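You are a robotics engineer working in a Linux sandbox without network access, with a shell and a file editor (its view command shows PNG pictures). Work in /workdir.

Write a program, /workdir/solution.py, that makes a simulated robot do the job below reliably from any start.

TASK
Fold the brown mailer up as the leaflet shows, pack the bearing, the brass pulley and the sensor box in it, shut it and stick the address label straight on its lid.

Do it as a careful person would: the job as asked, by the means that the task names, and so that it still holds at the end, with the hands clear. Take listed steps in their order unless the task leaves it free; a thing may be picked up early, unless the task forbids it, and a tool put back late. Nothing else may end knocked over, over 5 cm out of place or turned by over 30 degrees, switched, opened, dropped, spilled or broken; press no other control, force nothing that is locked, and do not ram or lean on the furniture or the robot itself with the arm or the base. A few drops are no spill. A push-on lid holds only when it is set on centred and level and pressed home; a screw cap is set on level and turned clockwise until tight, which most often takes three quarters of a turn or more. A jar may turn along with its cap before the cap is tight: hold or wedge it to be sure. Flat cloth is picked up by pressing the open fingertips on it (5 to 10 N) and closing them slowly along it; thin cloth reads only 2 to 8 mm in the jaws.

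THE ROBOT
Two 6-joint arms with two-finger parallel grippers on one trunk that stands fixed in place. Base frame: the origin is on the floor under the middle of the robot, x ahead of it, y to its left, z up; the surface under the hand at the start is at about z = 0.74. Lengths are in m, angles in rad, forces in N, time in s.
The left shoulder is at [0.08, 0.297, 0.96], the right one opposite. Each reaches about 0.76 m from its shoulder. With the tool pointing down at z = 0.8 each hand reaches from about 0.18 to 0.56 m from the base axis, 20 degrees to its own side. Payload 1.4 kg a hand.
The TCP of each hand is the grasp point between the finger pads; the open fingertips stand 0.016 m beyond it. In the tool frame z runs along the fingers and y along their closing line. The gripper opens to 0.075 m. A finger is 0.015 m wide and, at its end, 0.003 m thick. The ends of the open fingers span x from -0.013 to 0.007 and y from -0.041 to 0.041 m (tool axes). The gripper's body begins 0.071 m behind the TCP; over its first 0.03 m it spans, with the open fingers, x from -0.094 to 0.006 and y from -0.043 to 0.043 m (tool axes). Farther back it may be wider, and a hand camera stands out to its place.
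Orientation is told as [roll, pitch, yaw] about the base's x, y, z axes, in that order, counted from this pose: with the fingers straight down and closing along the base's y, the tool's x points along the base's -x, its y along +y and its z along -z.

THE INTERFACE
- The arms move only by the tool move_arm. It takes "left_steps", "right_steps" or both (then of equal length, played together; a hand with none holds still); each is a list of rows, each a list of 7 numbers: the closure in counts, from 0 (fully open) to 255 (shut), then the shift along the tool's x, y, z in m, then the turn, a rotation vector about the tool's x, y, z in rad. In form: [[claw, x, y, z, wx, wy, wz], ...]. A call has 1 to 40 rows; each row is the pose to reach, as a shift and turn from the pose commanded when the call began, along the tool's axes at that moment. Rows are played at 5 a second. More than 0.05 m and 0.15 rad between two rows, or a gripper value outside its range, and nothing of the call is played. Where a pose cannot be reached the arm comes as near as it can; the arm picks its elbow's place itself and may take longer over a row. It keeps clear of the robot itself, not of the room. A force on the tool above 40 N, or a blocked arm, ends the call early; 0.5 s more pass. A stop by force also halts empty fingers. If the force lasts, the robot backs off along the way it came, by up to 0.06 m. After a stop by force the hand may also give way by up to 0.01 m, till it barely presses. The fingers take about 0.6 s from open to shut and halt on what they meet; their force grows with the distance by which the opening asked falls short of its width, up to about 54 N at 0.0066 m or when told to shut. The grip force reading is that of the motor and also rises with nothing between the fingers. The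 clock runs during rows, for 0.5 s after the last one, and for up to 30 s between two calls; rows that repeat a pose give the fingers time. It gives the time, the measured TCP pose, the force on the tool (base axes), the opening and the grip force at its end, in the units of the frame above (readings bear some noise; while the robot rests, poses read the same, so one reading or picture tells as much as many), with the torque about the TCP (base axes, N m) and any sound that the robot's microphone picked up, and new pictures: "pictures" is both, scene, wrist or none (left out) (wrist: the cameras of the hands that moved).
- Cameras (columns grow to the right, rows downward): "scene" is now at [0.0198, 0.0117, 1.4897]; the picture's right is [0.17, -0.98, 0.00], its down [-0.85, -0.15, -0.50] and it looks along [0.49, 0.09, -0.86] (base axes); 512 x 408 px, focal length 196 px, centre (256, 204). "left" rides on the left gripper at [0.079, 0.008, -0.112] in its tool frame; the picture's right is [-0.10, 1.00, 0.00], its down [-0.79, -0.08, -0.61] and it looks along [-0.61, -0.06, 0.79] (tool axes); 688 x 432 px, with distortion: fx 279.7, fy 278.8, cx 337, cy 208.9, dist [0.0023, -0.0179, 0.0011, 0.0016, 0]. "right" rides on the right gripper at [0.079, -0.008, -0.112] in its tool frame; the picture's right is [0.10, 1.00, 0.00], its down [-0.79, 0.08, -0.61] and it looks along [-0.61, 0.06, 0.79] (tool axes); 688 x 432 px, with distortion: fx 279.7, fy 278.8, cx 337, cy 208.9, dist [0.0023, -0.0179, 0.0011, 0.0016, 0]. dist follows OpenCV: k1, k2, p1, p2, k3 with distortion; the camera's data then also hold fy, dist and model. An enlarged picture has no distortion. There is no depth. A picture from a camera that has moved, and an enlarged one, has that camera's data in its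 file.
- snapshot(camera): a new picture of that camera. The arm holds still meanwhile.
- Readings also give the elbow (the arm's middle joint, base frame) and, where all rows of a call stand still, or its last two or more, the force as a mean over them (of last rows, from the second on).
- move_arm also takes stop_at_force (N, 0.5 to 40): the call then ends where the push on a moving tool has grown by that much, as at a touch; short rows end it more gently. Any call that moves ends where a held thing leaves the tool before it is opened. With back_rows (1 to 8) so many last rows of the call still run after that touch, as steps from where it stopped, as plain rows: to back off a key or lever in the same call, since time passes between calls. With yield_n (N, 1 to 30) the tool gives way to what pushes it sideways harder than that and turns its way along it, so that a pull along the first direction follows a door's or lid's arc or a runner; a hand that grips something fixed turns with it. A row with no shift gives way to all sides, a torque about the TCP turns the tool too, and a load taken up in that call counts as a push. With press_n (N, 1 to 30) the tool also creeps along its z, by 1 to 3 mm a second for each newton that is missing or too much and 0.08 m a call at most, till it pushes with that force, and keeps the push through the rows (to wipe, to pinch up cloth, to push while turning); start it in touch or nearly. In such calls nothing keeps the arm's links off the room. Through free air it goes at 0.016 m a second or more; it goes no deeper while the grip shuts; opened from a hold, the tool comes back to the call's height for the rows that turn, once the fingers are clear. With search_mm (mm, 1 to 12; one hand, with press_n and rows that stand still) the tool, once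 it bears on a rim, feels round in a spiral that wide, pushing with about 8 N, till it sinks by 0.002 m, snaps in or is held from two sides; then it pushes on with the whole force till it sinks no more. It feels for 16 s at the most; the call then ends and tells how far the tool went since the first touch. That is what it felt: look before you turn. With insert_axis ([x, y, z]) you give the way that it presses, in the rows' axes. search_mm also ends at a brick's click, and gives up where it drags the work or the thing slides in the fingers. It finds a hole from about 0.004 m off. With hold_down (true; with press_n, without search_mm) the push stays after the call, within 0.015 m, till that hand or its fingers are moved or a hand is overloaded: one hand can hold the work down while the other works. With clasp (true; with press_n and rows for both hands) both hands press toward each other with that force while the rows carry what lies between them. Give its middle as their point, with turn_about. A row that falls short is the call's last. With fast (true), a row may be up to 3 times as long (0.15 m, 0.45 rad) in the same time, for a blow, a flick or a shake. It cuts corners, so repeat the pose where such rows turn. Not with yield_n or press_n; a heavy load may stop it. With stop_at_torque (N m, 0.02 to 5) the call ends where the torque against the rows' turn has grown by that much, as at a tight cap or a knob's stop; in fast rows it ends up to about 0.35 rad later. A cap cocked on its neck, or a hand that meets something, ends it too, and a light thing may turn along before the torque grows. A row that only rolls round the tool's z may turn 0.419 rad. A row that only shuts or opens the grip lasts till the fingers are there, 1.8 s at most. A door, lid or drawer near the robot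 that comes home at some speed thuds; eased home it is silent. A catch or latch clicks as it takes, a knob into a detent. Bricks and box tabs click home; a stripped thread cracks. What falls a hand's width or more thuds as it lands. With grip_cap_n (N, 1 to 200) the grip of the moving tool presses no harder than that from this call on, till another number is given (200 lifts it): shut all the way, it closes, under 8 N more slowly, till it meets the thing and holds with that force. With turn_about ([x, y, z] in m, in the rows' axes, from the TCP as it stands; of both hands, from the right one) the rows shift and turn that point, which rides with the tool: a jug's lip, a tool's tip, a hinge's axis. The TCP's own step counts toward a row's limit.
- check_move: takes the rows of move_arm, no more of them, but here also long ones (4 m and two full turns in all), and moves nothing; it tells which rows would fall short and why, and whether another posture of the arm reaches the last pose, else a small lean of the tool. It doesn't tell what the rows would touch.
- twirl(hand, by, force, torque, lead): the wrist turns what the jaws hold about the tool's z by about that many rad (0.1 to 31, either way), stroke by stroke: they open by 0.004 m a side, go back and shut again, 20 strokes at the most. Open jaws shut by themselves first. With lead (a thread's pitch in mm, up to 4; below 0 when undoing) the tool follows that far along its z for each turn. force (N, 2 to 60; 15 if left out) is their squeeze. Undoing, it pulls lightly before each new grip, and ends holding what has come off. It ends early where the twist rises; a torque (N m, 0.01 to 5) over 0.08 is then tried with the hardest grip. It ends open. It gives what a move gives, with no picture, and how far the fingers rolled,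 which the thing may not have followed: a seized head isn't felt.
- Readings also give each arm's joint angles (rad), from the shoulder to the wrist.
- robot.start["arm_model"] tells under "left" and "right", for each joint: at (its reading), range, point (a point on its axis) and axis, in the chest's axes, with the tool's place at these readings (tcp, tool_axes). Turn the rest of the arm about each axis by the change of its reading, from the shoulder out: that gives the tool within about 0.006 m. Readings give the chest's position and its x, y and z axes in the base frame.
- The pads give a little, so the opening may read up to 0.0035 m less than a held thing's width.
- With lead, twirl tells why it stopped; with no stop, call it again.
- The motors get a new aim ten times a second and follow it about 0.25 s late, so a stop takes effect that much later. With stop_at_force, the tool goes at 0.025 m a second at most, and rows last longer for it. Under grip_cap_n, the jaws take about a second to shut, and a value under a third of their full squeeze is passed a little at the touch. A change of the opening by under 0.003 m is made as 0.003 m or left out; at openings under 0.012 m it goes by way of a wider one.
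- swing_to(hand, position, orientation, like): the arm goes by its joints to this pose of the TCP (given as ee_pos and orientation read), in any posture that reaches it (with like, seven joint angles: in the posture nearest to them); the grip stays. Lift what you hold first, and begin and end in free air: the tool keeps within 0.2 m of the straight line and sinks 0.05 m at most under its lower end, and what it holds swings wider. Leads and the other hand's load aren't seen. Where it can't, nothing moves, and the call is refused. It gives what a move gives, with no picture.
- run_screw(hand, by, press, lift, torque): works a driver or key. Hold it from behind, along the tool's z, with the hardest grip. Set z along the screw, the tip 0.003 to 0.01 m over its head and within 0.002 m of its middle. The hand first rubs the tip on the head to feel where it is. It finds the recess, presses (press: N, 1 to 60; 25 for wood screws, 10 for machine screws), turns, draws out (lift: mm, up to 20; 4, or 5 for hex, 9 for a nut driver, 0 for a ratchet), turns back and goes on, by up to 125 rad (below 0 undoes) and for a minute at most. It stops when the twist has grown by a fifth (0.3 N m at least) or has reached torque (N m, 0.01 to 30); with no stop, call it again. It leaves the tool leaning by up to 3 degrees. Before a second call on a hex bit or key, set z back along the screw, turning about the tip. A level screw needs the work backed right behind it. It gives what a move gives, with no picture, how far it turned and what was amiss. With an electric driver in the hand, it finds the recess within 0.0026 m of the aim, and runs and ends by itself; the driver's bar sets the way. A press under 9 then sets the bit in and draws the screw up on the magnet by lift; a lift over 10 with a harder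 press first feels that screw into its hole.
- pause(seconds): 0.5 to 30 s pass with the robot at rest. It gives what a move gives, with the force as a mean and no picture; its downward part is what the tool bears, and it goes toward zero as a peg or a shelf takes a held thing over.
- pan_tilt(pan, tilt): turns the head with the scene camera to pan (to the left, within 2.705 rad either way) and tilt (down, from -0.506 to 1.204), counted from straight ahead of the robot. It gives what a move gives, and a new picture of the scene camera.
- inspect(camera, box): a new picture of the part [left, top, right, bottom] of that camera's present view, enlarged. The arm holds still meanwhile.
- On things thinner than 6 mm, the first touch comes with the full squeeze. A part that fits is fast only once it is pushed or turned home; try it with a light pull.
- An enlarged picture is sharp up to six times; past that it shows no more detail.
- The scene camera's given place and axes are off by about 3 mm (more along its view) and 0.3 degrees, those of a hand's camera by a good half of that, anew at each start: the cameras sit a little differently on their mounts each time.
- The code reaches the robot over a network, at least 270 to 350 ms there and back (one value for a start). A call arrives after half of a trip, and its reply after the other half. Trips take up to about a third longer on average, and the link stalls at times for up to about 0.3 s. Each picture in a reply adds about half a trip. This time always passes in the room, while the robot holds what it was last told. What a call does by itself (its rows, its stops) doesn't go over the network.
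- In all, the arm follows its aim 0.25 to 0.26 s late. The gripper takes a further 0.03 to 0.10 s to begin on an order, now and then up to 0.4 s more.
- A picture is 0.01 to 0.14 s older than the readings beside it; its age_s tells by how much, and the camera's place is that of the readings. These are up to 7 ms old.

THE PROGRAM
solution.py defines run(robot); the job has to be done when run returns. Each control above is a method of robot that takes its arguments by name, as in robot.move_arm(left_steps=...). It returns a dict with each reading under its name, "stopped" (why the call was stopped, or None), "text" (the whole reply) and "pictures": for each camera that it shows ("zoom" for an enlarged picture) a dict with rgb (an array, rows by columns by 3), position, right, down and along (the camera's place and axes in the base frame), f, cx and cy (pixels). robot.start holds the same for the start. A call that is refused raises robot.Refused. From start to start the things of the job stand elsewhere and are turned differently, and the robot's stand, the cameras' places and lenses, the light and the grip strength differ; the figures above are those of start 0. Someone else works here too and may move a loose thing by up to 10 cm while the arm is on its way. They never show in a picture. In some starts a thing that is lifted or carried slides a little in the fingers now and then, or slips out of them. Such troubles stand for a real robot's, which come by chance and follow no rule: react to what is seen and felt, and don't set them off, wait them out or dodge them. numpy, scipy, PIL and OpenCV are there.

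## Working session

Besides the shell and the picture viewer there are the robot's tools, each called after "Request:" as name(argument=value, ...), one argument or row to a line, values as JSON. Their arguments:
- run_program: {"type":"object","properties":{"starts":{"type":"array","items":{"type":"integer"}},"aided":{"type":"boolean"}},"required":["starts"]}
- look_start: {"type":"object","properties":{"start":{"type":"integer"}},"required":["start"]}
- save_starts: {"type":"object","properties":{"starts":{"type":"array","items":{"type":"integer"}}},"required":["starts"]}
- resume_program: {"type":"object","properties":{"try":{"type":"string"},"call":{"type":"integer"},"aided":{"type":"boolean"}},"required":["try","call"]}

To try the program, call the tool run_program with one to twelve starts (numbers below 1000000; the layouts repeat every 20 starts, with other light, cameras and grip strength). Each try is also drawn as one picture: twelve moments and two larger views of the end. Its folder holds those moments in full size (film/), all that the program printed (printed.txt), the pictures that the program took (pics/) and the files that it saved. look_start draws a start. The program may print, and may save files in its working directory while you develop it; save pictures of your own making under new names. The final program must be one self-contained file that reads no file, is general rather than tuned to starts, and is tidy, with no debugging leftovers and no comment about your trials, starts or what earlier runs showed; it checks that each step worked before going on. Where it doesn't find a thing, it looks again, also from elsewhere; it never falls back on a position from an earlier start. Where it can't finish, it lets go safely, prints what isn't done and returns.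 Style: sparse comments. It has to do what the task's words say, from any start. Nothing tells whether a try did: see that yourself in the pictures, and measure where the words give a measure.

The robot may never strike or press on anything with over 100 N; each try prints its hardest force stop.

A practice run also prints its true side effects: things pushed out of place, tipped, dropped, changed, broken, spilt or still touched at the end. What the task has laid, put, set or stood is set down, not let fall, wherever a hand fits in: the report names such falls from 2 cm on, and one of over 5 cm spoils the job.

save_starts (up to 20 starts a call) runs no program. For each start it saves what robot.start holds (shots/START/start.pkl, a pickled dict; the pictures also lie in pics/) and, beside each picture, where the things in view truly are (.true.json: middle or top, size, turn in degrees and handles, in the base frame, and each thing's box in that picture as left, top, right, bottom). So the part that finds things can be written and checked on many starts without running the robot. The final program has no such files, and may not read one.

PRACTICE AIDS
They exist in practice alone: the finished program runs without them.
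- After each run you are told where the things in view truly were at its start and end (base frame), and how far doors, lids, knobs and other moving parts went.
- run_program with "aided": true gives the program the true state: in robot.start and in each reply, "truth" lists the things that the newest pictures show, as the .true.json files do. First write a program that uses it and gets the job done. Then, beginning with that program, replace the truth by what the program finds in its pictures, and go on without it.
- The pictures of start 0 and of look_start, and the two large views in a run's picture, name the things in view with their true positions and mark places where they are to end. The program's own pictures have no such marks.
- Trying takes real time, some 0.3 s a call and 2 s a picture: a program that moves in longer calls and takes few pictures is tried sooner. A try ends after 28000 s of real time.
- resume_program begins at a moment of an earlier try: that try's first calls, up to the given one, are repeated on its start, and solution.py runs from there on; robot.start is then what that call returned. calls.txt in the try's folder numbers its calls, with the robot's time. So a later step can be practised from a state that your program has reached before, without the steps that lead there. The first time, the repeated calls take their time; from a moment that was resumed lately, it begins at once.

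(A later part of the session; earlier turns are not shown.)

```bash
cd /workdir; cat src/a_core.py; cat src/d_pack.py
```

```text
import contextlib
import copy
import functools
import itertools
import re

import cv2
import numpy as np
from scipy.optimize import least_squares
from scipy.spatial.transform import Rotation

X, Y, Z = np.eye(3)
MM = 0.001
DEG = np.pi / 180
TABLE = 0.74
HANDS = ('left', 'right')
SIDE = {'left': 1, 'right': -1}
OTHER = {'left': 'right', 'right': 'left'}


class Failed(Exception):
    pass


# ---------------------------------------------------------------- geometry

DOWN = np.diag([-1.0, 1.0, -1.0])


def rot(v):
    return Rotation.from_rotvec(v).as_matrix()


def rotvec(R):
    return Rotation.from_matrix(R).as_rotvec()


def unit(v):
    return np.asarray(v, float) / np.linalg.norm(v)


def units(V):
    return V / (np.linalg.norm(V, axis=-1, keepdims=True) + 1e-12)


def wrap(a, period=2 * np.pi):
    return (a + period / 2) % period - period / 2


def heading(a):
    return np.array([np.cos(a), np.sin(a), 0.0])


def tool(yaw=0.0, lean=None, by=0.0):
    """Fingers down and turned by yaw, then the hand's body leant toward `lean`."""
    R = rot(Z * yaw) @ DOWN
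    return R if lean is None else rot(np.cross(Z, unit(lean)) * by) @ R


# ---------------------------------------------------------------- arm model

TIP = 0.016
OPEN = 0.075
WRIST = np.array([-0.044, 0.0, -0.1663 - TIP])
UPPER, FORE, CRANK, HAND = 0.264, 0.2522, 0.2402, 0.074
LIMITS = np.array([[-2.58, 3.02], [-1.536, 2.059], [0.035, 3.054],
                   [-1.536, 1.536], [-1.536, 1.536], [-2.059, 2.059]])
STIFFNESS = np.array([70.0, 75.0, 65.0, 10.0, 10.0, 10.0])


def shoulder(h):
    return np.array([0.06, 0.3 * SIDE[h], 0.96])


def forward(h, q):
    """Fingertip place, tool axes, and each joint's point and axis."""
    f = heading(-SIDE[h] * q[0])
    n = np.array([-f[1], f[0], 0.0])

    def link(a):
        return np.sin(a) * f + np.cos(a) * Z

    pitch = q[1] + q[2] + q[3]
    s = shoulder(h) + 0.02 * f
    e = s + UPPER * link(q[1])
    w = e + FORE * link(q[1] + q[2] - CRANK)
    p = w + HAND * link(pitch)
    z = np.cos(q[4]) * link(pitch) + np.sin(q[4]) * n
    a = link(pitch - np.pi / 2)
    x = -np.cos(q[5]) * a - np.sin(q[5]) * np.cross(z, a)
    R = np.column_stack([x, np.cross(z, x), z])
    return p - R @ WRIST, R, np.array([shoulder(h), s, e, w, p, p]), np.array([-SIDE[h] * Z, n, n, n, a, z])


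def inverse(h, p, R):
    """Joint angles and their least margin to a limit (negative: out of reach)."""
    w = p + R @ WRIST - shoulder(h)
    az = np.arctan2(w[1], w[0])
    f = heading(az)
    z = R[:, 2]
    pitch = np.arctan2(z @ f, z[2]) % (2 * np.pi)
    e = np.sin(pitch) * Z - np.cos(pitch) * f
    a = w @ f - 0.02 - HAND * np.sin(pitch), w[2] - HAND * np.cos(pitch)
    d = np.hypot(*a)
    bend = np.arccos(np.clip((d * d - UPPER ** 2 - FORE ** 2) / (2 * UPPER * FORE), -1, 1))
    lift = np.arctan2(*a) - np.arctan2(FORE * np.sin(bend), UPPER + FORE * np.cos(bend))
    q = np.array([-SIDE[h] * az, lift, bend + CRANK, pitch - lift - bend - CRANK,
                  np.arcsin(np.clip(z[1] * f[0] - z[0] * f[1], -1, 1)),
                  np.arctan2(R[:, 1] @ e, -R[:, 0] @ e)])
    return q, min((q - LIMITS[:, 0]).min(), (LIMITS[:, 1] - q).min(), 8 * (UPPER + FORE - d))


class Aim:
    """Where the point between the fingertips is to be, with the opening and the push to exert."""

    def __init__(self, p, R, gap, push=(0, 0, 0), twist=(0, 0, 0)):
        self.p, self.R, self.gap = np.array(p, float), R, gap
        self.push, self.twist = np.array(push, float), np.array(twist, float)

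    def but(self, shift=0.0, **new):
        a = Aim(**{**vars(self), **new})
        a.p = a.p + shift
        return a

    def toward(self, b, t):
        def mix(u, v):
            return u + (v - u) * t
        return Aim(mix(self.p, b.p), self.R @ rot(rotvec(self.R.T @ b.R) * t), mix(self.gap, b.gap),
                   mix(self.push, b.push), mix(self.twist, b.twist))


class Arms:
    """Moves the soft arms in true coordinates, allowing for joint errors and joint springs."""

    def __init__(self, robot):
        self.robot = robot
        self.reply = robot.start
        self.offset = {h: np.zeros(6) for h in HANDS}
        self.trim = {h: np.zeros(6) for h in HANDS}
        self.shift = np.zeros(3)
        self.sent, self.aim = {}, {}
        self.clicked, self.unsure = False, set()
        for h in HANDS:
            self.resync(h, self.gap(h))

    def read(self, h):
        R = Rotation.from_euler('xyz', self.reply[h + '_orientation']).as_matrix() @ DOWN
        return np.array(self.reply[h + '_ee_pos']) + TIP * R[:, 2], R

    def joints(self, h):
        return inverse(h, *self.read(h))[0]

    def pose(self, h):
        p, R = forward(h, self.joints(h) + self.offset[h])[:2]
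        return p + self.shift, R

    def gap(self, h):
        return self.reply[h + '_finger_gap']

    def force(self, h):
        return np.array(self.reply[h + '_ft_force'])

    def resync(self, h, gap):
        self.sent[h] = self.read(h)
        self.aim[h] = Aim(*self.pose(h), gap)
        self.trim[h] = np.zeros(6)

    def command(self, h, a):
        q = inverse(h, a.p - self.shift, a.R)[0]
        p, _, points, axes = forward(h, q)
        load = np.cross(axes, p - points) @ a.push + axes @ a.twist
        q = q - self.offset[h] + self.trim[h] + load / STIFFNESS
        p, R = forward(h, np.clip(q, LIMITS[:, 0] + 0.01, LIMITS[:, 1] - 0.01))[:2]
        return p, R

    def reseat(self, *hands):
        """Rows count from the last command, which a call cut short leaves in doubt; a swing in free air fixes it anew."""
        for h in self.unsure & set(hands):
            self.trim[h] = np.zeros(6)
            p, R = self.command(h, self.aim[h])
            with contextlib.suppress(self.robot.Refused):
                self.reply = self.robot.swing_to(hand=h, position=(p - TIP * R[:, 2]).tolist(),
                                                 orientation=Rotation.from_matrix(R @ DOWN).as_euler('xyz').tolist())
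                self.sent[h] = p, R
                self.unsure.remove(h)

    def count(self, h, a, b, step, turn):
        was, now = self.command(h, a), self.command(h, b)
        n = max(np.linalg.norm(b.p - a.p) / step, np.linalg.norm(now[0] - was[0]) / 0.04,
                np.linalg.norm(rotvec(was[1].T @ now[1])) / turn, np.linalg.norm(b.push - a.push) / 5)
        return max(1, int(np.ceil(n - 1e-6)))

    def plan(self, ways, step, turn):
        """Rows for each hand; ways with equally many aims keep in step."""
        legs = {h: list(zip([self.aim[h]] + way[:-1], way)) for h, way in ways.items()}
        counts = {h: [self.count(h, a, b, step, turn) for a, b in legs[h]] for h in ways}
        if len(set(map(len, ways.values()))) == 1:
            counts = dict.fromkeys(ways, np.max(list(counts.values()), 0))
        rows = {h: [] for h in ways}
        for h in ways:
            p, R = self.sent[h]
            for (a, b), n in zip(legs[h], counts[h]):
                for k in range(1, n + 1):
                    c = a.toward(b, k / n)
                    q, Q = self.command(h, c)
                    spin = rotvec(R.T @ Q)
                    far = np.linalg.norm(q - p) + TIP * np.linalg.norm(spin)
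                    m = int(max(far / 0.048, np.linalg.norm(spin) / 0.145)) + 1
                    rows[h] += [(c, p + (q - p) * j / m, R @ rot(spin * j / m)) for j in range(1, m + 1)]
                    p, R = q, Q
        return rows

    def play(self, rows, pictures, options):
        """Sends the rows; returns how many of them were played before a stop, or None if there was none."""
        n = max(map(len, rows.values()))
        for r in rows.values():
            r += r[-1:] * (n - len(r))
        for i in range(0, n, 40):
            steps = {}
            for h, r in rows.items():
                p, R = self.sent[h]
                steps[h + '_steps'] = [
                    [int(round(255 * np.clip(1 - a.gap / OPEN, 0, 1)))]
                    + (R.T @ (q - TIP * Q[:, 2] - p) + TIP * Z).tolist() + rotvec(R.T @ Q).tolist()
                    for a, q, Q in r[i:i + 40]]
            self.reply = self.robot.move_arm(pictures=pictures if i + 40 >= n else 'none', **steps, **options)
            self.clicked |= 'click' in self.reply['text']
            stop, short = self.reply['stopped'], re.search(r'row (\d+): the arm would meet', self.reply['text'])
            row = re.search(r'row (\d+)', stop or '')
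            last = min(n, i + (int(row[1]) if row else int(short[1]) - 1 if short else 40)) - 1
            if last >= 0:
                for h, r in rows.items():
                    self.aim[h], self.sent[h] = r[last][0], r[last][1:]
            if stop or 'short by' in self.reply['text']:
                self.unsure.update(HANDS)
                print('!!', (stop or '')[:90], last, 'of', n, [l[:5] + l[56:220] for l in self.reply['text'].split('\n') if 'short by' in l])  #DBG
            if stop or short:
                return last
        return None

    def go(self, ways, step=0.035, turn=0.135, pictures='none', resume=2, **options):
        """Plays a list of aims for each hand given; after a stop the pushes are taken up again, a little eased."""
        rows = self.plan(ways, step, turn)
        done = self.play(rows, pictures, options)
        if not self.reply['stopped']:
            return done is None
        hit = [h for h in HANDS if h + ' hand' in self.reply['stopped']]
        was = dict(self.aim)
        for h in HANDS:
            self.resync(h, was[h].gap)
        if not resume:
            return False

        def eased(h, a):
            return a.but(push=a.push * 0.8) if h in hit and np.linalg.norm(a.push) > 9 else a

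        again = {h: [was[h].but(push=was[h].push / 5), eased(h, was[h])] for h in HANDS if h in ways or was[h].push.any()}
        for h in again:
            again[h] += [eased(h, a) for a, _, _ in rows[h][done:]] if h in ways else again[h][-1:] * (max(map(len, rows.values())) - done)
        return self.go(again, step, turn, pictures, resume - 1, **options)

    def settle(self, *hands, within=1.2 * MM, tries=2, **options):
        """Trims away the lag that friction leaves in free air."""
        for _ in range(tries):
            off = [h for h in hands if np.linalg.norm(self.pose(h)[0] - self.aim[h].p) > within]
            if not off:
                return
            for h in off:
                a = self.aim[h]
                lag = inverse(h, a.p - self.shift, a.R)[0] - self.offset[h] - self.joints(h)
                self.trim[h] = np.clip(self.trim[h] + lag, -0.025, 0.025)
            self.go({h: [self.aim[h]] for h in off}, **options)


# ---------------------------------------------------------------- room for the hands

FINGER = ((-4, 6, 2.5, 0), (-15, 6, 4.5, 13), (-27, 6, 6.5, 26), (-45, 7, 13, 43), (-63, 8, 20, 60), (-94, 9, 25, 72))
JAWS = np.array([(x, s * t, -z) for *ends, t, z in FINGER for x in (*ends, sum(ends) / 2) for s in (-1, 1)]) * MM
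BODY = np.array([(x, y, z) for x in (68, 97) for y in (-14, 14) for z in (114, 142)] + [(x, 0, 125) for x in (20, 45)]
                + [(x, y, 98) for x in (-94, -44, 6) for y in (-43, 43)]
                + [(-44 + r * c, r * s, z) for r, z in ((29, 130), (45, 170), (45, 215)) for c, s in map(polar, range(0, 360, 45))]) * [MM, MM, -MM]
PARK = {h: Aim([0.25, 0.5 * SIDE[h], 0.99], DOWN, OPEN) for h in HANDS}
WIDE = {h: Aim([0.12, 0.58 * SIDE[h], 0.99], tool(0.5 * SIDE[h]), OPEN) for h in HANDS}


def hull(a):
    """Points on the hand."""
    return a.p + np.vstack([JAWS + np.sign(JAWS) * Y * a.gap / 2, BODY]) @ a.R.T


class Solid(Box):
    """An upright thing with a rounded rectangle for its foot; sizes are in mm."""

    def __init__(self, centre, yaw, half, radius, top):
        super().__init__(centre, yaw)
        self.half, self.radius, self.top = np.array(half) * MM, radius * MM, top * MM

    def beside(self, P):
        q = abs((P - self.centre) @ self.R)[..., :2] - self.half
        return np.linalg.norm(np.maximum(q, 0), axis=-1) + np.minimum(q.max(-1), 0) - self.radius

    def distance(self, P):
        return np.maximum(self.beside(P), P[..., 2] - TABLE - self.top).min()


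TRUNK = [Solid((0, 0), 0, (154, 430), 0, 155)] + [Solid(shoulder(h), 0, (0, 0), 65, 300) for h in HANDS]


def room(h, a, solids):
    """How much room the hand has at this aim, from the things round it, the robot and the ends of its reach."""
    P = hull(a)
    return min([(inverse(h, a.p, a.R)[1] - 0.06) / 10, P[-len(BODY):, 2].min() - TABLE - 0.005] + [s.distance(P) for s in TRUNK + solids])


def route(h, start, end, height, solids):
    """Aims that lift the hand to this height, or higher where things are in the way, and take it by its joints over the end."""
    def raised(a, height):
        return a.but(Z * max(0, TABLE + height - hull(a)[:, 2].min()), push=0 * Z, twist=0 * Z)

    def across(height):
        a, b = (inverse(h, raised(c, height).p, c.R)[0] for c in (start, end))
        return [raised(Aim(*forward(h, a + (b - a) * t)[:2], end.gap), height) for t in (0.2, 0.4, 0.6, 0.8)]

    def space(height):
        return min([0.01] + [s.distance(hull(a)) for a in across(height) for s in solids]) - height / 50

    height = max(height + np.array([0, 0.025, 0.05, 0.09]), key=space)
    return [start.but(push=0 * Z, twist=0 * Z), raised(start, height)] + across(height) + [raised(end, height)]


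def moved(box, P):
    """Carries points from a mailer at the origin to this one."""
    return box.centre + (P - TABLE * Z) @ box.R.T


def rim_points(folds):
    shapes = outlines(Box((0, 0), 0), folds)
    return np.vstack([a + (np.roll(a, -1, 0) - a) * t for a in shapes for t in (0, 1 / 3, 2 / 3)])


class Rehearsal:
    """Stands in for the arms and notes their aims, to choose a place for the mailer before the steps are taken."""

    def __init__(self, folds, edge, *steps):
        self.aim, self.aims, self.edge = {}, {}, edge
        folder = Folder(self, Box((0, 0), 0))
        self.aim = {h: folder.aside(h) for h in HANDS}
        for step, h in steps:
            step(folder, h)
        self.cloud = np.vstack([rim_points(folds)] + [hull(a) for a in self.aims.values()])

    def go(self, ways, **options):
        for h, way in ways.items():
            self.aims.update({(h, *np.round(a.p / 0.025), *np.round(rotvec(a.R) / 0.25), *np.round(a.push / 8)): a for a in way})
            self.aim[h] = way[-1]
        self.clicked = True

    def pose(self, h):
        return self.aim[h].p, self.aim[h].R

    def gap(self, h):
        return self.aim[h].gap

    def settle(self, *hands, **options):
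        pass

    def clearance(self, box, solids, front):
        """The room that the mailer and the hands have from the things round them and from the table's edge."""
        P = moved(box, self.cloud)
        return min([box.centre[0] - front - self.edge] + [s.distance(P) for s in TRUNK + solids])

    def freedom(self, box, arms):
        """The room that the commands have from the robot's body and from the ends of its reach."""
        aims = [(key[0], a.but(p=moved(box, a.p), R=box.R @ a.R, push=box.R @ a.push, twist=box.R @ a.twist)) for key, a in self.aims.items()]
        near = np.vstack([hull(Aim(*arms.command(h, a), a.gap)) for h, a in aims])
        return min([inverse(h, a.p, a.R)[1] / 10 for h, a in aims] + [s.distance(near) for s in TRUNK])

    def best_place(self, x, y, turns, solids, front, arms):
        """The place nearest to x, y that leaves enough room, and that room."""
        best = (-np.inf, None, None)
        shifts = itertools.product(np.arange(-0.06, 0.051, 0.01), np.arange(-0.06, 0.17, 0.02), turns)
        for cost, dx, dy, turn in sorted((np.hypot(dx, dy / 2) / 20 + abs(turn) / 1e4, dx, dy, turn) for dx, dy, turn in shifts):
            box = Box((x + dx, y + dy), (turn - 90) * DEG)
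            if 0.018 - cost > best[0] and (space := min(0.018, self.clearance(box, solids, front))) - cost > best[0]:
                space = min(space, self.freedom(box, arms))
                best = max(best, (space - cost, box, space), key=lambda b: b[0])
        return best[1:]


# ---------------------------------------------------------------- sliding the flat blank

NOTCHES = [(np.array([s * u, v, 0]), np.r_[polar(way), 0] * (s, 1, 0), np.cos(cone * DEG)) for s in (-1, 1)  # place, way out, width
           for u, v, way, cone in ((138, 58, 45, 40), (138, -58, -45, 40), (79, 206, 35, 30))]
MIDDLE, SWEEP = (0, 41), 0.222


def between(a, b, t):
    """The blank part of the way from one place to another."""
    turned = Box((0, 0), a.yaw + (b.yaw - a.yaw) * t)
    return Box(a.at(*MIDDLE) * (1 - t) + b.at(*MIDDLE) * t - turned.at(*MIDDLE), turned.yaw)


def fingertip(h, p, yaw, lean):
    """The aim for a shut fingertip on the table; yaw and lean count from the line to the shoulder."""
    az = np.arctan2(*(p - shoulder(h))[1::-1])
    R = tool(az + yaw * DEG * SIDE[h], -heading(az) + 0.6 * Y * SIDE[h], lean * DEG)
    return Aim(p + Z * MM * (max(4 * R[2, 0], -6 * R[2, 0]) + 2.5 * abs(R[2, 1])), R, 0)


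def glide(h, a, way):
    """Near 1 where a fingertip slides freely this way, 0 where friction makes the soft arm dig it in."""
    p, _, points, axes = forward(h, inverse(h, a.p, a.R)[0])
    J = np.cross(axes, p - points)
    give = J.T @ (J[:, 2] / STIFFNESS)
    return 1 - give @ units(way) / give[2]


def best_cage(path, solids, front):
    """Two opposite notches of the blank for the fingertips, and how to hold the hands, along these places."""
    @functools.cache
    def holds(h, k):
        at, out, _ = NOTCHES[k]
        tips, options = [path[0].at(*at + 20 * out)] + [box.at(*at) for box in path], []
        for pose in itertools.product((-40, 0, 40, 80), (-8, 0, 10, 22, 34)):
            aims = [fingertip(h, p, *pose) for p in tips]
            free = min(glide(h, a, b.p - a.p) for a, b in zip(aims[1:], aims[2:]))
            space = min(0.02, (free - 0.25) / 15, min(p[0] for p in tips) - front - 0.01)
            if space > -0.01:
                space = min(space, *(room(h, a, solids) for a in aims))
            options.append((space - abs(pose[1] - 5) / 1e4 - abs(pose[0]) / 1e5, pose, np.array([hull(a) for a in aims])))
        return sorted(options, key=lambda o: -o[0])[:4]

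    best = (-np.inf, None)
    for i, j in itertools.permutations(range(len(NOTCHES)), 2):
        line = unit(NOTCHES[i][0] - NOTCHES[j][0])
        opposed = min(line @ NOTCHES[i][1] - NOTCHES[i][2], -line @ NOTCHES[j][1] - NOTCHES[j][2])
        if opposed > 0 and min(box.R[1] @ line for box in path) > 0.2:
            for a, b in itertools.product(holds('left', i), holds('right', j)):
                apart = np.linalg.norm(a[2][:, :, None] - b[2][:, None], axis=-1).min()
                score = min(a[0], b[0], (apart - 0.04) / 2) + opposed / 100 + (a[0] + b[0]) / 10
                best = max(best, (score, {'left': (NOTCHES[i][:2], a[1]), 'right': (NOTCHES[j][:2], b[1])}), key=lambda c: c[0])
    return best


# ---------------------------------------------------------------- the parts

SHAPES = {'bearing': ((0, 0), 23.5, 18), 'pulley': ((0, 0), 21, 26), 'sensor box': ((39, 22), 0, 26)}
PACKING = {'bearing': (42, (16, 8), (30, 16), (35, 20), (35, 29)),  # the hand's lean, then the way in the mailer
           'pulley': (23, (-4, -16), (6, -24), (33, -24), (35, -17)),
           'sensor box': (36, (-27, 0), (-27, 2))}


class Part(Solid):
    def __init__(self, name, centre, yaw=0.0):
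        super().__init__(centre, yaw, *SHAPES[name])
        self.name, self.width, self.round = name, 2 * (self.half[1] + self.radius), not self.half[0]

    def grip(self, yaw, lean, roll, gap, above=0.0):
        """The aim for jaws round the part, leaning toward the camera and rolled to one side."""
        R = tool(yaw, -heading(yaw), lean * DEG) @ rot(X * roll * DEG)
        p = self.centre + R @ [2 * MM, 0, 9 * MM]
        p[2] = TABLE + above + (0.004 if self.round else 0.011) + 0.006 * abs(np.sin(lean * DEG)) + abs(roll) * 0.0003
        return Aim(p, R, gap)

    def best_grip(self, solids, leans, askew=False):
        """The room that the left hand has at best, with the yaw, lean, roll and opening for it."""
        turns = range(0, 360, 15) if self.round else [t + k for t in (0, 180) for k in ((0, -28, 28) if askew else (0,))]
        rolls = (0, -14, 14) if askew and not self.round else (0,)
        options = []
        for turn, lean, roll, gap in itertools.product(turns, leans, rolls, (OPEN, self.width + 0.014)):
            grip, skew = (self.yaw + turn * DEG, lean, roll, gap), (not self.round and turn % 180 > 0) + (roll != 0)
            if gap == OPEN or not skew:
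                space = min(room('left', self.grip(*grip, z), solids) for z in (0, 0.06))
                options.append((min(space, 0.012) + gap / 4 - abs(lean - leans[0]) / 2e4 - skew / 400 + np.cos(grip[0]) / 1e3, space, grip))
        return max(options)[1:]


def on_label(at, way, slope, gap):
    """The aim for jaws that hold the label's near end by its faces, sloping down that way and a little askew."""
    across, along = np.cross(Z, way), np.cos(slope * DEG) * way - np.sin(slope * DEG) * Z
    y, z = np.cross(across, along), polar(-30) @ (along, across)
    return Aim(at, np.column_stack([np.cross(y, z), y, z]), gap * MM)
```

```bash
cd /workdir; ./lg 092_start114 'ear|side|stroke|look|top|FAIL|!!|==' 60; echo ------; ./lg 092_start119 'ear|side|stroke|look|top|FAIL|!!|==|ridge|tilt' 60
```

```text
## 092_start114
== front: call 82 sim 226 real 537
 97 look (424 89 -110) seen 0.85 err(-11 1 0.1) back=84 lid=-0 right wing=4 | rbe=-8 rfe=5 rlw=5
== back: call 98 sim 292 real 694
100 look (358 70 -96) seen 0.47 err(-24 2 0.5) back=50 lid=19 | bw=73 fw=56 lbe=-8 rbe=-8 rlw=4.8
== take: call 101 sim 303 real 718
103 [309] ear over: r(85 20 26) e(-1 2 3) g0 F(0 0 0)
104 [311] ear free: r(143 28 72) e(-1 3 -2) g0 F(-1 1 -2)
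106 [318] ear over: r(52 -39 21) e(0 -5 1) g0 F(0 1 1)
107 [320] ear free: r(136 -18 67) e(-2 1 -1) g0 F(-1 1 -1)
109 [326] ear over: r(45 53 43) e(-7 16 18) g0 F(1 -1 1)
110 [328] ear free: r(135 23 77) e(-3 1 2) g0 F(-2 0 -3)
112 look (364 71 -94) seen 0.28 err(-19 0 0.9) back=56 lid=12 right wing=10 | bw=71 fw=59 lbe=-8 rfe=91
114 [339] ear down: r(87 22 19) e(2 -3 -13) g0 F(-3 5 7)
117 look (362 72 -96) seen 0.44 err(-20 1 -0.4) back=55 lid=12 right wing=3 | bw=71 fw=60 lbe=-8 rfe=91 rlw=4.7
== ears1: call 118 sim 347 real 810
121 [359] top bent: r(84 -33 44) e(9 -6 -1) g70 F(2 -1 1) bw=71 fw=60 rbe=-8 rfe=91 riw=10 row=3.1 rwt=113
123 [362] top free: r(166 -21 113) e(1 -1 0) g72 F(2 -2 -1)
124 look (362 73 -95) seen 0.39 err(-21 2 -0.0) right top=33 | bw=71 fw=60 lbe=-8 rfe=91 rwt=59
126 [373] side up: r(56 -17 82) e(-5 7 13) g75 F(6 -3 6)
129 [379] stroke 0: r(56 -12 58) e(-29 8 35) g0 F(0 -3 16)
!! 4 of 9 ['rightn: row 6 (row 6: the arm would meet the other arm; short by 0.005 m and 0.052 rad)']
130 [381] stroke 1: r(60 -14 55) e(-32 6 31) g0 F(-1 -3 24)
!! -1 of 9 ['rightn: row 1 (row 1: the arm would meet the other arm; short by 0.023 m and 0.087 rad)']
131 [382] stroke 2: r(60 -14 55) e(-32 6 31) g0 F(-2 -3 24)
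132 [385] stroke 3: r(63 -14 55) e(-29 6 31) g0 F(-5 -3 24)
133 [388] stroke 4: r(57 -12 57) e(-28 8 34) g0 F(3 -4 22)
!! 3 of 13 ["rightn: row 5 (row 5: the arm would meet the robot's body; short by 0.008 m and 0.017 rad)"]
134 [390] stroke 5: r(61 -17 49) e(-24 3 25) g0 F(2 -3 32)
!! 2 of 7 ["rightn: row 4 (row 4: the arm would meet the robot's body; short by 0.015 m and 0.052 rad)"]
139 [401] stroke 0: r(56 -11 57) e(-29 9 34) g0 F(2 -4 19)
!! 4 of 9 ['rightn: row 6 (row 6: the arm would meet the other arm; short by 0.006 m and 0.052 rad)']
140 [403] stroke 1: r(62 -15 51) e(-30 5 27) g0 F(-3 -3 25)
!! -1 of 9 ['rightn: row 1 (row 1: the arm would meet the other arm; short by 0.023 m and 0.087 rad)']
141 [404] stroke 2: r(62 -15 51) e(-30 5 27) g0 F(-2 -3 26)
142 [408] stroke 3: r(64 -14 50) e(-28 6 27) g0 F(-5 -3 26)
143 [410] stroke 4: r(57 -12 56) e(-28 8 33) g0 F(2 -3 24)
!! 2 of 13 ["rightn: row 4 (row 4: the arm would meet the robot's body; short by 0.013 m and 0.035 rad)"]
144 [412] stroke 5: r(62 -16 48) e(-23 4 25) g0 F(1 -4 31)
!! 2 of 8 ["rightn: row 4 (row 4: the arm would meet the robot's body; short by 0.032 m and 0.105 rad)"]
149 [424] stroke 0: r(56 -11 57) e(-29 9 34) g0 F(2 -2 18)
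!! 4 of 9 ['rightn: row 6 (row 6: the arm would meet the other arm; short by 0.005 m and 0.052 rad)']
150 [426] stroke 1: r(60 -14 52) e(-32 6 28) g0 F(-4 -1 27)
!! -1 of 9 ['rightn: row 1 (row 1: the arm would meet the other arm; short by 0.022 m and 0.07 rad)']
151 [427] stroke 2: r(60 -14 51) e(-31 6 27) g0 F(-2 -3 26)
152 [430] stroke 3: r(63 -14 50) e(-29 6 26) g0 F(-5 -2 24)
153 [433] stroke 4: r(56 -13 55) e(-29 7 32) g0 F(4 -3 23)
!! 2 of 13 ["rightn: row 4 (row 4: the arm would meet the robot's body; short by 0.02 m and 0.052 rad)"]
154 [434] stroke 5: r(60 -15 48) e(-25 5 25) g0 F(1 -1 28)
!! 2 of 8 ["rightn: row 4 (row 4: the arm would meet the robot's body; short by 0.031 m and 0.105 rad)"]
159 [446] stroke 0: r(53 -10 55) e(-32 10 32) g0 F(-1 -2 14)
!! 4 of 9 ['rightn: row 6 (row 6: the arm would meet the other arm; short by 0.004 m and 0.035 rad)']
160 [448] stroke 1: r(56 -13 52) e(-35 7 29) g0 F(-1 -3 25)
!! -1 of 9 ['rightn: row 1 (row 1: the arm would meet the other arm; short by 0.022 m and 0.087 rad)']
161 [450] stroke 2: r(56 -13 52) e(-35 7 29) g0 F(-2 -2 25)
162 [453] stroke 3: r(58 -12 52) e(-34 8 28) g0 F(-7 -3 24)
163 [455] stroke 4: r(54 -11 54) e(-31 9 31) g0 F(2 -2 19)
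!! 2 of 13 ["rightn: row 4 (row 4: the arm would meet the robot's body; short by 0.006 m and 0.017 rad)"]
164 [457] stroke 5: r(58 -15 46) e(-27 5 23) g0 F(2 -3 28)
FAILED a side wall does not latch
!! 2 of 10 ['left : row 4 (row 4: the arm would meet the other arm; short by 0.013 m and 0.035 rad)']
------
## 092_start119
 79 look (355 32 -92) seen 0.96 err(-11 3 -0.1) | 
== cal2: call 80 sim 190 real 406
 82 look (355 32 -92) seen 0.95 err(-11 3 -0.1) front=2 right front ear=0 | 
 88 [223] ear pinched: r(98 -88 16) e(2 -1 -1) g3 F(1 1 0) l(41 -23 2) e(5 1 -4) g0 F(0 1 21)
 92 look (362 35 -90) seen 0.74 err(-10 3 -0.3) front=21 right front ear=24 | fw=23 rfe=25
 99 look (356 38 -88) seen 0.94 err(-11 3 -0.4) front=66 right front ear=31 | rfe=3.9
== front: call 100 sim 257 real 568
115 look (374 57 -99) seen 0.81 err(-10 3 -0.1) back=83 lid=0 right wing=3 | rbe=-7 rfe=4.0 rlw=3.5
== back: call 116 sim 325 real 735
118 look (404 32 -90) seen 0.70 err(-10 3 -0.1) back=79 lid=0 | bw=80 fw=88 lbe=-7 rfe=4.0
== take: call 119 sim 337 real 765
121 [343] ear over: r(88 20 26) e(2 2 -2) g0 F(0 -2 -2)
122 [345] ear free: r(144 26 72) e(0 1 -5) g0 F(-1 2 -2)
124 [352] ear over: r(53 -46 21) e(1 -12 -3) g0 F(0 1 1)
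125 [354] ear free: r(138 -17 70) e(0 2 -3) g0 F(0 1 -1)
127 [360] ear over: r(48 52 42) e(-4 15 13) g0 F(1 -1 1)
128 [362] ear free: r(138 25 76) e(0 3 -3) g0 F(-2 3 -2)
130 look (404 32 -90) seen 0.75 err(-10 3 -0.6) back=64 lid=-0 right wing=3 | bw=64 fw=88 lbe=-7 rfe=88
132 [375] ear down: r(86 23 36) e(1 -1 0) g2 F(0 -1 14)
135 look (405 32 -90) seen 0.75 err(-10 3 -0.5) back=77 lid=-1 right wing=2 | bw=77 fw=88 lbe=-7 rfe=88 rlw=3.4
== ears1: call 136 sim 383 real 926
139 [395] top bent: r(77 -27 45) e(3 0 0) g70 F(2 -1 1) fw=88 rbe=84 rfe=88 riw=14 rlw=3.4 rwt=120
141 [398] top free: r(166 -21 112) e(1 -1 -1) g73 F(0 -5 0)
142 look (405 32 -90) seen 0.65 err(-10 3 -0.3) right top=43 | fw=88 lbe=-7 rfe=88 riw=5 rlw=3.4 rwt=63
144 [408] side up: r(57 -23 82) e(-3 1 14) g73 F(7 -4 6)
147 [415] stroke 0: r(77 -14 60) e(-8 6 37) g16 F(3 -5 20)
148 [418] stroke 1: r(81 -15 56) e(-15 5 32) g0 F(-6 -3 27)
149 [421] stroke 2: r(67 -19 21) e(-18 1 -2) g0 F(-5 0 5)
150 [424] stroke 3: r(84 -26 11) e(-8 -6 -12) g0 F(-6 1 6)
151 [426] stroke 4: r(70 -28 11) e(-15 -8 -12) g0 F(-3 1 2)
152 [430] stroke 5: r(69 -29 12) e(-16 -9 -11) g0 F(-6 3 -3)
153 [432] tilted: r(59 -23 56) e(-20 -2 12) g27 F(-3 1 2)
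154 [435] ridge: r(68 -28 44) e(-13 -7 2) g22 F(-5 0 25)
157 [443] stroke 0: r(77 -19 20) e(-8 1 -3) g0 F(-2 0 0)
158 [446] stroke 1: r(78 -23 10) e(-18 -3 -14) g0 F(-4 0 10)
159 [449] stroke 2: r(73 -25 11) e(-12 -5 -12) g0 F(-4 1 2)
160 [452] stroke 3: r(81 -25 10) e(-11 -5 -13) g0 F(-8 1 7)
161 [454] stroke 4: r(73 -27 10) e(-12 -7 -13) g0 F(-3 2 1)
162 [458] stroke 5: r(72 -28 11) e(-13 -8 -12) g0 F(-4 3 -2)
163 [461] tilted: r(61 -23 55) e(-19 -2 11) g27 F(-2 -2 2)
!! stopped in row 8 (right hand): the arm was blocked; the commanded pose is now the measured 7 of 8 []
!! stopped in row 7 (right hand): the arm was blocked; the commanded pose is now the measured 6 of 7 []
166 [468] ridge: r(68 -33 44) e(-12 -12 2) g22 F(-9 2 18)
169 [476] stroke 0: r(83 -24 12) e(-2 -4 -11) g0 F(-3 -1 2)
170 [478] stroke 1: r(84 -26 10) e(-12 -6 -14) g0 F(-6 0 15)
171 [482] stroke 2: r(80 -28 8) e(-5 -8 -15) g0 F(-3 0 5)
172 [484] stroke 3: r(87 -27 10) e(-5 -7 -14) g0 F(-9 0 11)
173 [487] stroke 4: r(80 -29 8) e(-5 -9 -15) g0 F(-3 -1 4)
174 [491] stroke 5: r(80 -28 9) e(-5 -8 -13) g0 F(-7 2 -1)
175 [493] tilted: r(64 -27 51) e(-15 -6 7) g26 F(-4 1 2)
!! stopped in row 8 (right hand): the arm was blocked; the commanded pose is now the measured 7 of 8 []
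177 [499] ridge: r(71 -35 40) e(-10 -14 -2) g24 F(-9 1 23)
180 [506] stroke 0: r(85 -26 10) e(0 -6 -13) g0 F(-3 0 0)
181 [509] stroke 1: r(86 -26 10) e(-10 -6 -14) g0 F(-4 0 15)
182 [512] stroke 2: r(83 -28 8) e(-2 -8 -15) g0 F(-3 -1 5)
183 [514] stroke 3: r(90 -27 10) e(-2 -7 -14) g0 F(-9 0 11)
184 [517] stroke 4: r(83 -28 8) e(-2 -8 -15) g0 F(-3 -1 5)
185 [520] stroke 5: r(84 -28 10) e(-1 -8 -13) g0 F(0 -3 0)
FAILED a side wall does not latch
!! 20 of 21 ['rightn: row 19 (row 19: joint 4 at its end (1 is at the shoulder); short by 0.019 m and 0.017 rad)']
```

```bash
cd /workdir; cat src/b_see.py | sed -n 1,260p
```

```text
# ---------------------------------------------------------------- cameras

class View:
    """A picture and the camera that took it."""

    def __init__(self, picture, card=None):
        self.rgb = np.asarray(picture['rgb'])
        self.at = np.array(picture['position'], float)
        self.R = Rotation.from_matrix(np.column_stack([picture[k] for k in ('right', 'down', 'along')])).as_matrix()
        self.f = np.array([picture['f'], picture.get('fy') or picture['f']])
        self.c = np.array([picture['cx'], picture['cy']]) - 0.5
        self.dist = picture.get('dist')
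        self.size = np.array(self.rgb.shape[1::-1])
        im = cv2.GaussianBlur(self.rgb.astype(np.float32), (0, 0), 0.7)
        self.warmth = (im[..., 0] - im[..., 2]) / (im[..., 0] + im[..., 2] + 40)
        self.brown = np.clip(8 * (self.warmth + 0.15 - (card or np.percentile(self.warmth, 96))), -1, 1)

    def pixel(self, P, at=None, R=None):
        v = (P - (self.at if at is None else at)) @ (self.R if R is None else R)
        z = np.maximum(v[..., 2], 1e-3)
        x, y = v[..., 0] / z, v[..., 1] / z
        if self.dist is not None:
            k1, k2, p1, p2, k3 = self.dist
            r = np.minimum(x * x + y * y, 2.6)
            g = 1 + r * (k1 + r * (k2 + r * k3))
            x, y = x * g + 2 * p1 * x * y + p2 * (r + 2 * x * x), y * g + p1 * (r + 2 * y * y) + 2 * p2 * x * y
        return np.stack([x, y], -1) * self.f + self.c

    def inside(self, q, margin=0):
        return ((q > margin) & (q < self.size - 1 - margin)).all(-1)

    def plan(self, image, centre, half, step):
        """The image as if seen from straight above, at the height of `centre`; rows run along x."""
        return sample(image, self.pixel(centre + grid(half, step)))

    def cast(self, P, z=TABLE):
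        """Where the sight lines through these points meet a level plane."""
        return self.at + (P - self.at) * ((z - self.at[2]) / (P[..., 2:] - self.at[2]))


class Eye:
    """The head camera, turned to the table."""

    def __init__(self, robot):
        self.robot, self.ahead = robot, 0.0
        picture = robot.pan_tilt(pan=0, tilt=1.1)['pictures']['scene']
        self.card = np.percentile(View(picture).warmth, 99.3)
        self.wide = View(picture, self.card)

    def zoom(self, centre, radius):
        q, size = self.wide.pixel(centre + radius * np.array([X, -X, Y, -Y])), self.wide.size
        half = size * np.clip((np.ptp(q, axis=0) / size).max(), 1 / 6, 1) / 2
        mid = np.clip((q.min(0) + q.max(0)) / 2, half, size - half)
        view = View(self.robot.inspect(camera='scene', box=[round(k) for k in (*mid - half, *mid + half)])['pictures']['zoom'], self.card)
        view.at += self.ahead * self.wide.R[:, 2]
        return view

    def gauge(self, box):
        """Corrects the camera's place along its view by the known size of the flat blank."""
        view = self.zoom(box.at(0, 70), 0.24)
        rim = Rim(view, box, {})
        q = view.pixel(rim.points(outlines(box, {}, view.at)))
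        seen, ok = seek_edges(view, q, rim.normal, 5)
        outward = ((q - q.mean(0)) * rim.normal).sum(1)
        scale = np.linalg.lstsq(np.c_[outward, rim.normal][ok], ((seen - q) * rim.normal).sum(1)[ok], rcond=None)[0][0]
        self.ahead += np.clip(scale * np.linalg.norm(box.centre - view.at), -0.015, 0.015)


def grid(half, step):
    k = np.arange(-round(half / step), round(half / step) + 1) * step
    return k[:, None, None] * X + k[:, None] * Y


def best_match(image, template, yaws, step, method):
    """The score, shift from the image's middle and yaw at which the template fits best."""
    found = []
    for yaw in yaws:
        score = cv2.matchTemplate(image, template(yaw).astype(np.float32), method)
        k = np.unravel_index(score.argmax(), score.shape)
        found.append((score[k], np.r_[k - (np.array(score.shape) - 1) / 2, 0] * step, yaw))
    return max(found, key=lambda f: f[0])


def sample(image, q):
    m = np.clip(q, -1e4, 1e4).astype(np.float32).reshape(len(q), -1, 2)
    return cv2.remap(image, m, None, cv2.INTER_LINEAR).reshape(q.shape[:-1] + image.shape[2:])


def seek_edges(view, q, n, reach):
    """Where card gives way to background along each normal."""
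    d = np.arange(-reach - 2, reach + 2.01, 0.5)
    s = sample(view.brown, q[:, None] + n[:, None] * d[None, :, None])
    sharp = np.maximum(s[:, 2:-6] - s[:, 6:-2], 0)
    k = (s[:, :-8] - s[:, 8:] + sharp).argmax(1)
    i, d = np.arange(len(k)), d[4:-4]
    found = (s[i, k] > 0.15) & (s[i, k + 8] < -0.15) & view.inside(q, reach + 3)
    w = sharp ** 2 * (abs(d[None] - d[k][:, None]) <= 2)
    return q + n * ((w * d).sum(1) / (w.sum(1) + 1e-9))[:, None], found


def robust_step(f, x, prior, scale):
    r = f(x)
    J = np.stack([(f(x + e * 1e-5) - r) / 1e-5 for e in np.eye(len(x))], 1)
    w = 1 / (1 + (r / scale) ** 2)
    H = J.T @ (J * w[:, None]) + np.diag(prior)
    return x - np.linalg.solve(H, J.T @ (w * r)), r, H


# ---------------------------------------------------------------- finding the mailer

CARD = 2.6 * MM
PANELS = {  # the panel it hangs on, the hinge's axis and place, and the outline, in mm on the flat blank
    'base': (None, X, 0, [(88.3, -51.5), (88.3, 51.5)]),
    'front': ('base', -X, 51.5, [(0, -95), (7.5, -98.5), (11.5, -105.7), (86, -105.7), (86, -51.5)]),
    'back': ('base', X, 51.5, [(86, 51.5), (86, 104.5)]),
    'lid': ('back', X, 104.5, [(78.5, 104.5), (78.5, 204.5)]),
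    'flap': ('lid', X, 204.5, [(73, 204.5), (73, 231), (71.2, 239.5), (65.7, 247.4), (58, 251.7), (50, 253.2)]),
    'front ear': ('front', -Y, 85, [(85, -103.6), (107.5, -102.3), (133.3, -87.5), (133.3, -59.5), (129.5, -55.2), (85, -55.2)]),
    'back ear': ('back', -Y, 85, [(85, 55.2), (129.5, 55.2), (133.3, 59.5), (133.3, 87.5), (107.5, 102), (85, 103.3)]),
    'wing': ('lid', -Y, 77, [(77, 107.5), (80.5, 107.5), (92.8, 112.9), (100.8, 119.5), (110.5, 131.5), (122, 150.9), (122, 183), (77, 199.7)]),
    'outer': ('base', -Y, 88.3, [(88.3, -53.6), (141.5, -53.6), (141.5, 53.6), (88.3, 53.6)]),
    'top': ('outer', -Y, 141.5, [(141.5, -49.5), (148, -49.2), (148, 49.2), (141.5, 49.5)]),
    'inner': ('top', -Y, 148, [(148, -49.2), (200.5, -46.2), (200.5, 46.2), (148, 49.2)])}


class Box:
    """A place on the table. For the mailer, u runs to its right and v toward its lid, from the middle of its base."""

    def __init__(self, centre, yaw):
        self.centre, self.yaw = np.array([centre[0], centre[1], TABLE]), yaw
        self.R = rot(Z * yaw)
        self.u, self.v = self.R[:, 0], self.R[:, 1]

    def at(self, u, v, z=0.0):
        return self.centre + self.R @ np.array([u, v, z]) * MM


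def outlines(box, folds, eye=None):
    """The corners of each panel's half, on the face turned to the eye. Folds are in degrees, by panel or by hand and panel."""
    shapes = []
    for h in HANDS:
        M, poses = box.R * [-SIDE[h], 1, 1], {None: (np.eye(3), 0 * Z)}
        for name, (parent, axis, place, corners) in PANELS.items():
            R, p = poses[parent]
            hinge, turn = place * np.cross(Z, axis), rot(axis * folds.get(f'{h} {name}', folds.get(name, 0)) * DEG)
            R, p = poses[name] = R @ turn, p + R @ (hinge - turn @ hinge)
            if axis[0]:
                corners = corners + [(0, corners[-1][1]), (0, corners[0][1])]
            P = box.centre + (np.array(corners) @ R.T[:2] + p + 1.3 * Z) @ M.T * MM
            face = M @ R[:, 2]
            shapes.append(P if eye is None else P + 1.1 * MM * face * np.sign((eye - P[0]) @ face))
    return shapes


def corners_on(P, centre, half, step):
    return np.round(((P - centre)[:, 1::-1] / step + round(half / step)) * 16).astype(np.int32)


def shadow(view, shapes, centre, half, step):
    """The part of the table round `centre` that the shapes hide from the camera."""
    mask = np.zeros((2 * round(half / step) + 1,) * 2, np.uint8)
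    for P in shapes:
        cv2.fillPoly(mask, [corners_on(view.cast(P), centre, half, step)], 1, shift=4)
    return mask


class Rim:
    """Points on those edges of the mailer that a camera sees against the background."""

    def __init__(self, view, box, folds):
        shapes = outlines(box, folds, view.at)
        a, b = self.ends(shapes)
        length = np.linalg.norm(b - a, axis=1)
        counts = np.where(length > 0.009, length // 0.005, 0).astype(int)
        self.edge = np.repeat(np.arange(len(a)), counts)
        self.share = np.concatenate([0.5 + (1 - 0.005 / d) * ((np.arange(n) + 0.5) / n - 0.5) for d, n in zip(length, counts) if n])[:, None]
        P = self.points(shapes)
        ahead = P + ((b - a) / (length[:, None] + 1e-9))[self.edge] * MM
        flat, across = view.cast(P), units(np.cross(view.cast(ahead) - view.cast(P), Z))
        mask = shadow(view, shapes, box.centre, 0.5, MM).astype(np.float32)
        side = sum(sample(mask, (flat - box.centre + k * across)[:, 1::-1] / MM + 500) * -np.sign(k) for k in (-0.004, -0.002, 0.002, 0.004))
        q = view.pixel(P)
        n = units((view.pixel(ahead) - q)[:, ::-1] * [1, -1])
        n *= np.sign(side * (n * (view.pixel(flat + across * MM) - q)).sum(1))[:, None]
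        keep = (abs(side) > 1.8) & view.inside(q, 6)
        self.edge, self.share, self.normal = self.edge[keep], self.share[keep], n[keep]

    def ends(self, shapes):
        return np.vstack(shapes), np.vstack([np.roll(s, -1, 0) for s in shapes])

    def points(self, shapes):
        a, b = self.ends(shapes)
        return a[self.edge] + (b - a)[self.edge] * self.share


def search_mailer(view, guess, folds, reach, turn):
    """The place near the guess where the brown patch has the mailer's shape."""
    step, half = 0.004, 0.28

    def template(yaw):
        mask = shadow(view, outlines(Box(guess.centre, yaw), folds), guess.centre, half, step)
        return 2.0 * mask - cv2.dilate(mask, np.ones((9, 9))) - 0.7 * cv2.erode(mask, np.ones((9, 9)))

    image = view.plan(view.brown, guess.centre, half + reach, step)
    _, shift, yaw = best_match(image, template, guess.yaw + np.arange(-turn, turn + 1, 3) * DEG, step, cv2.TM_CCORR)
    return Box(guess.centre + shift, wrap(yaw))


def scan_folds(view, box, folds, free):
    """The angles of the free folds that match the brown patch best; in doubt they stay as they were expected."""
    def match(name, angle):
        mask = np.zeros(view.brown.shape, np.uint8)
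        for P in outlines(box, {**folds, name: angle}):
            cv2.fillPoly(mask, [np.round(view.pixel(P) * 16).astype(np.int32)], 1, shift=4)
        return (view.brown * mask).sum() - 3 * abs(angle - folds.get(name, 0))

    for name in free:
        folds = {**folds, name: max(range(0, 111, 3), key=lambda angle: match(name, angle))}
    return folds


def fit_mailer(view, box, folds, free=()):
    """Fits the place and the free folds to the edges seen; also gives the share of the edges that were found."""
    def state(x):
        return Box(box.centre[:2] + x[:2], box.yaw + x[2]), {**folds, **{k: folds.get(k, 0) + a / DEG for k, a in zip(free, x[3:])}}

    x = np.zeros(3 + len(free))
    for reach in (12, 10, 8, 6, 4, 3, 3):
        rim = Rim(view, *state(x))

        def pixels(x):
            return view.pixel(rim.points(outlines(*state(x), view.at)))

        seen, ok = seek_edges(view, pixels(x), rim.normal, reach)
        if ok.sum() < 15:
            return box, folds, 0.0
        for _ in range(2):
            x, r, _ = robust_step(lambda x: ((pixels(x) - seen) * rim.normal).sum(1)[ok], x, [1e4, 1e4, 300] + [60] * len(free), reach / 4)
    return *state(x), (abs(r) < 1.5).sum() / len(ok)


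def place_camera(view, box, span):
    """A hand camera's true place, from the outline of the flat blank."""
    shapes = outlines(box, {}, view.at)
    rim, view = Rim(view, box, {}), copy.copy(view)
    P = rim.points(shapes)
    if len(P) < 25:
        return None

    def match(R):
        q = view.pixel(P, R=R)
        return (sample(view.brown, q - 5 * rim.normal) - sample(view.brown, q + 5 * rim.normal)).sum()

    turns = np.arange(-span, span + 0.1)
    at, R = view.at, max((view.R @ rot(np.array([a, b, c]) * DEG) for a in turns for b in turns for c in (-3, 0, 3)), key=match)
    x = np.zeros(6)
    for reach in (12, 10, 8, 6, 4, 3, 3):
        view.at, view.R = at + x[:3], rot(x[3:]) @ R
```

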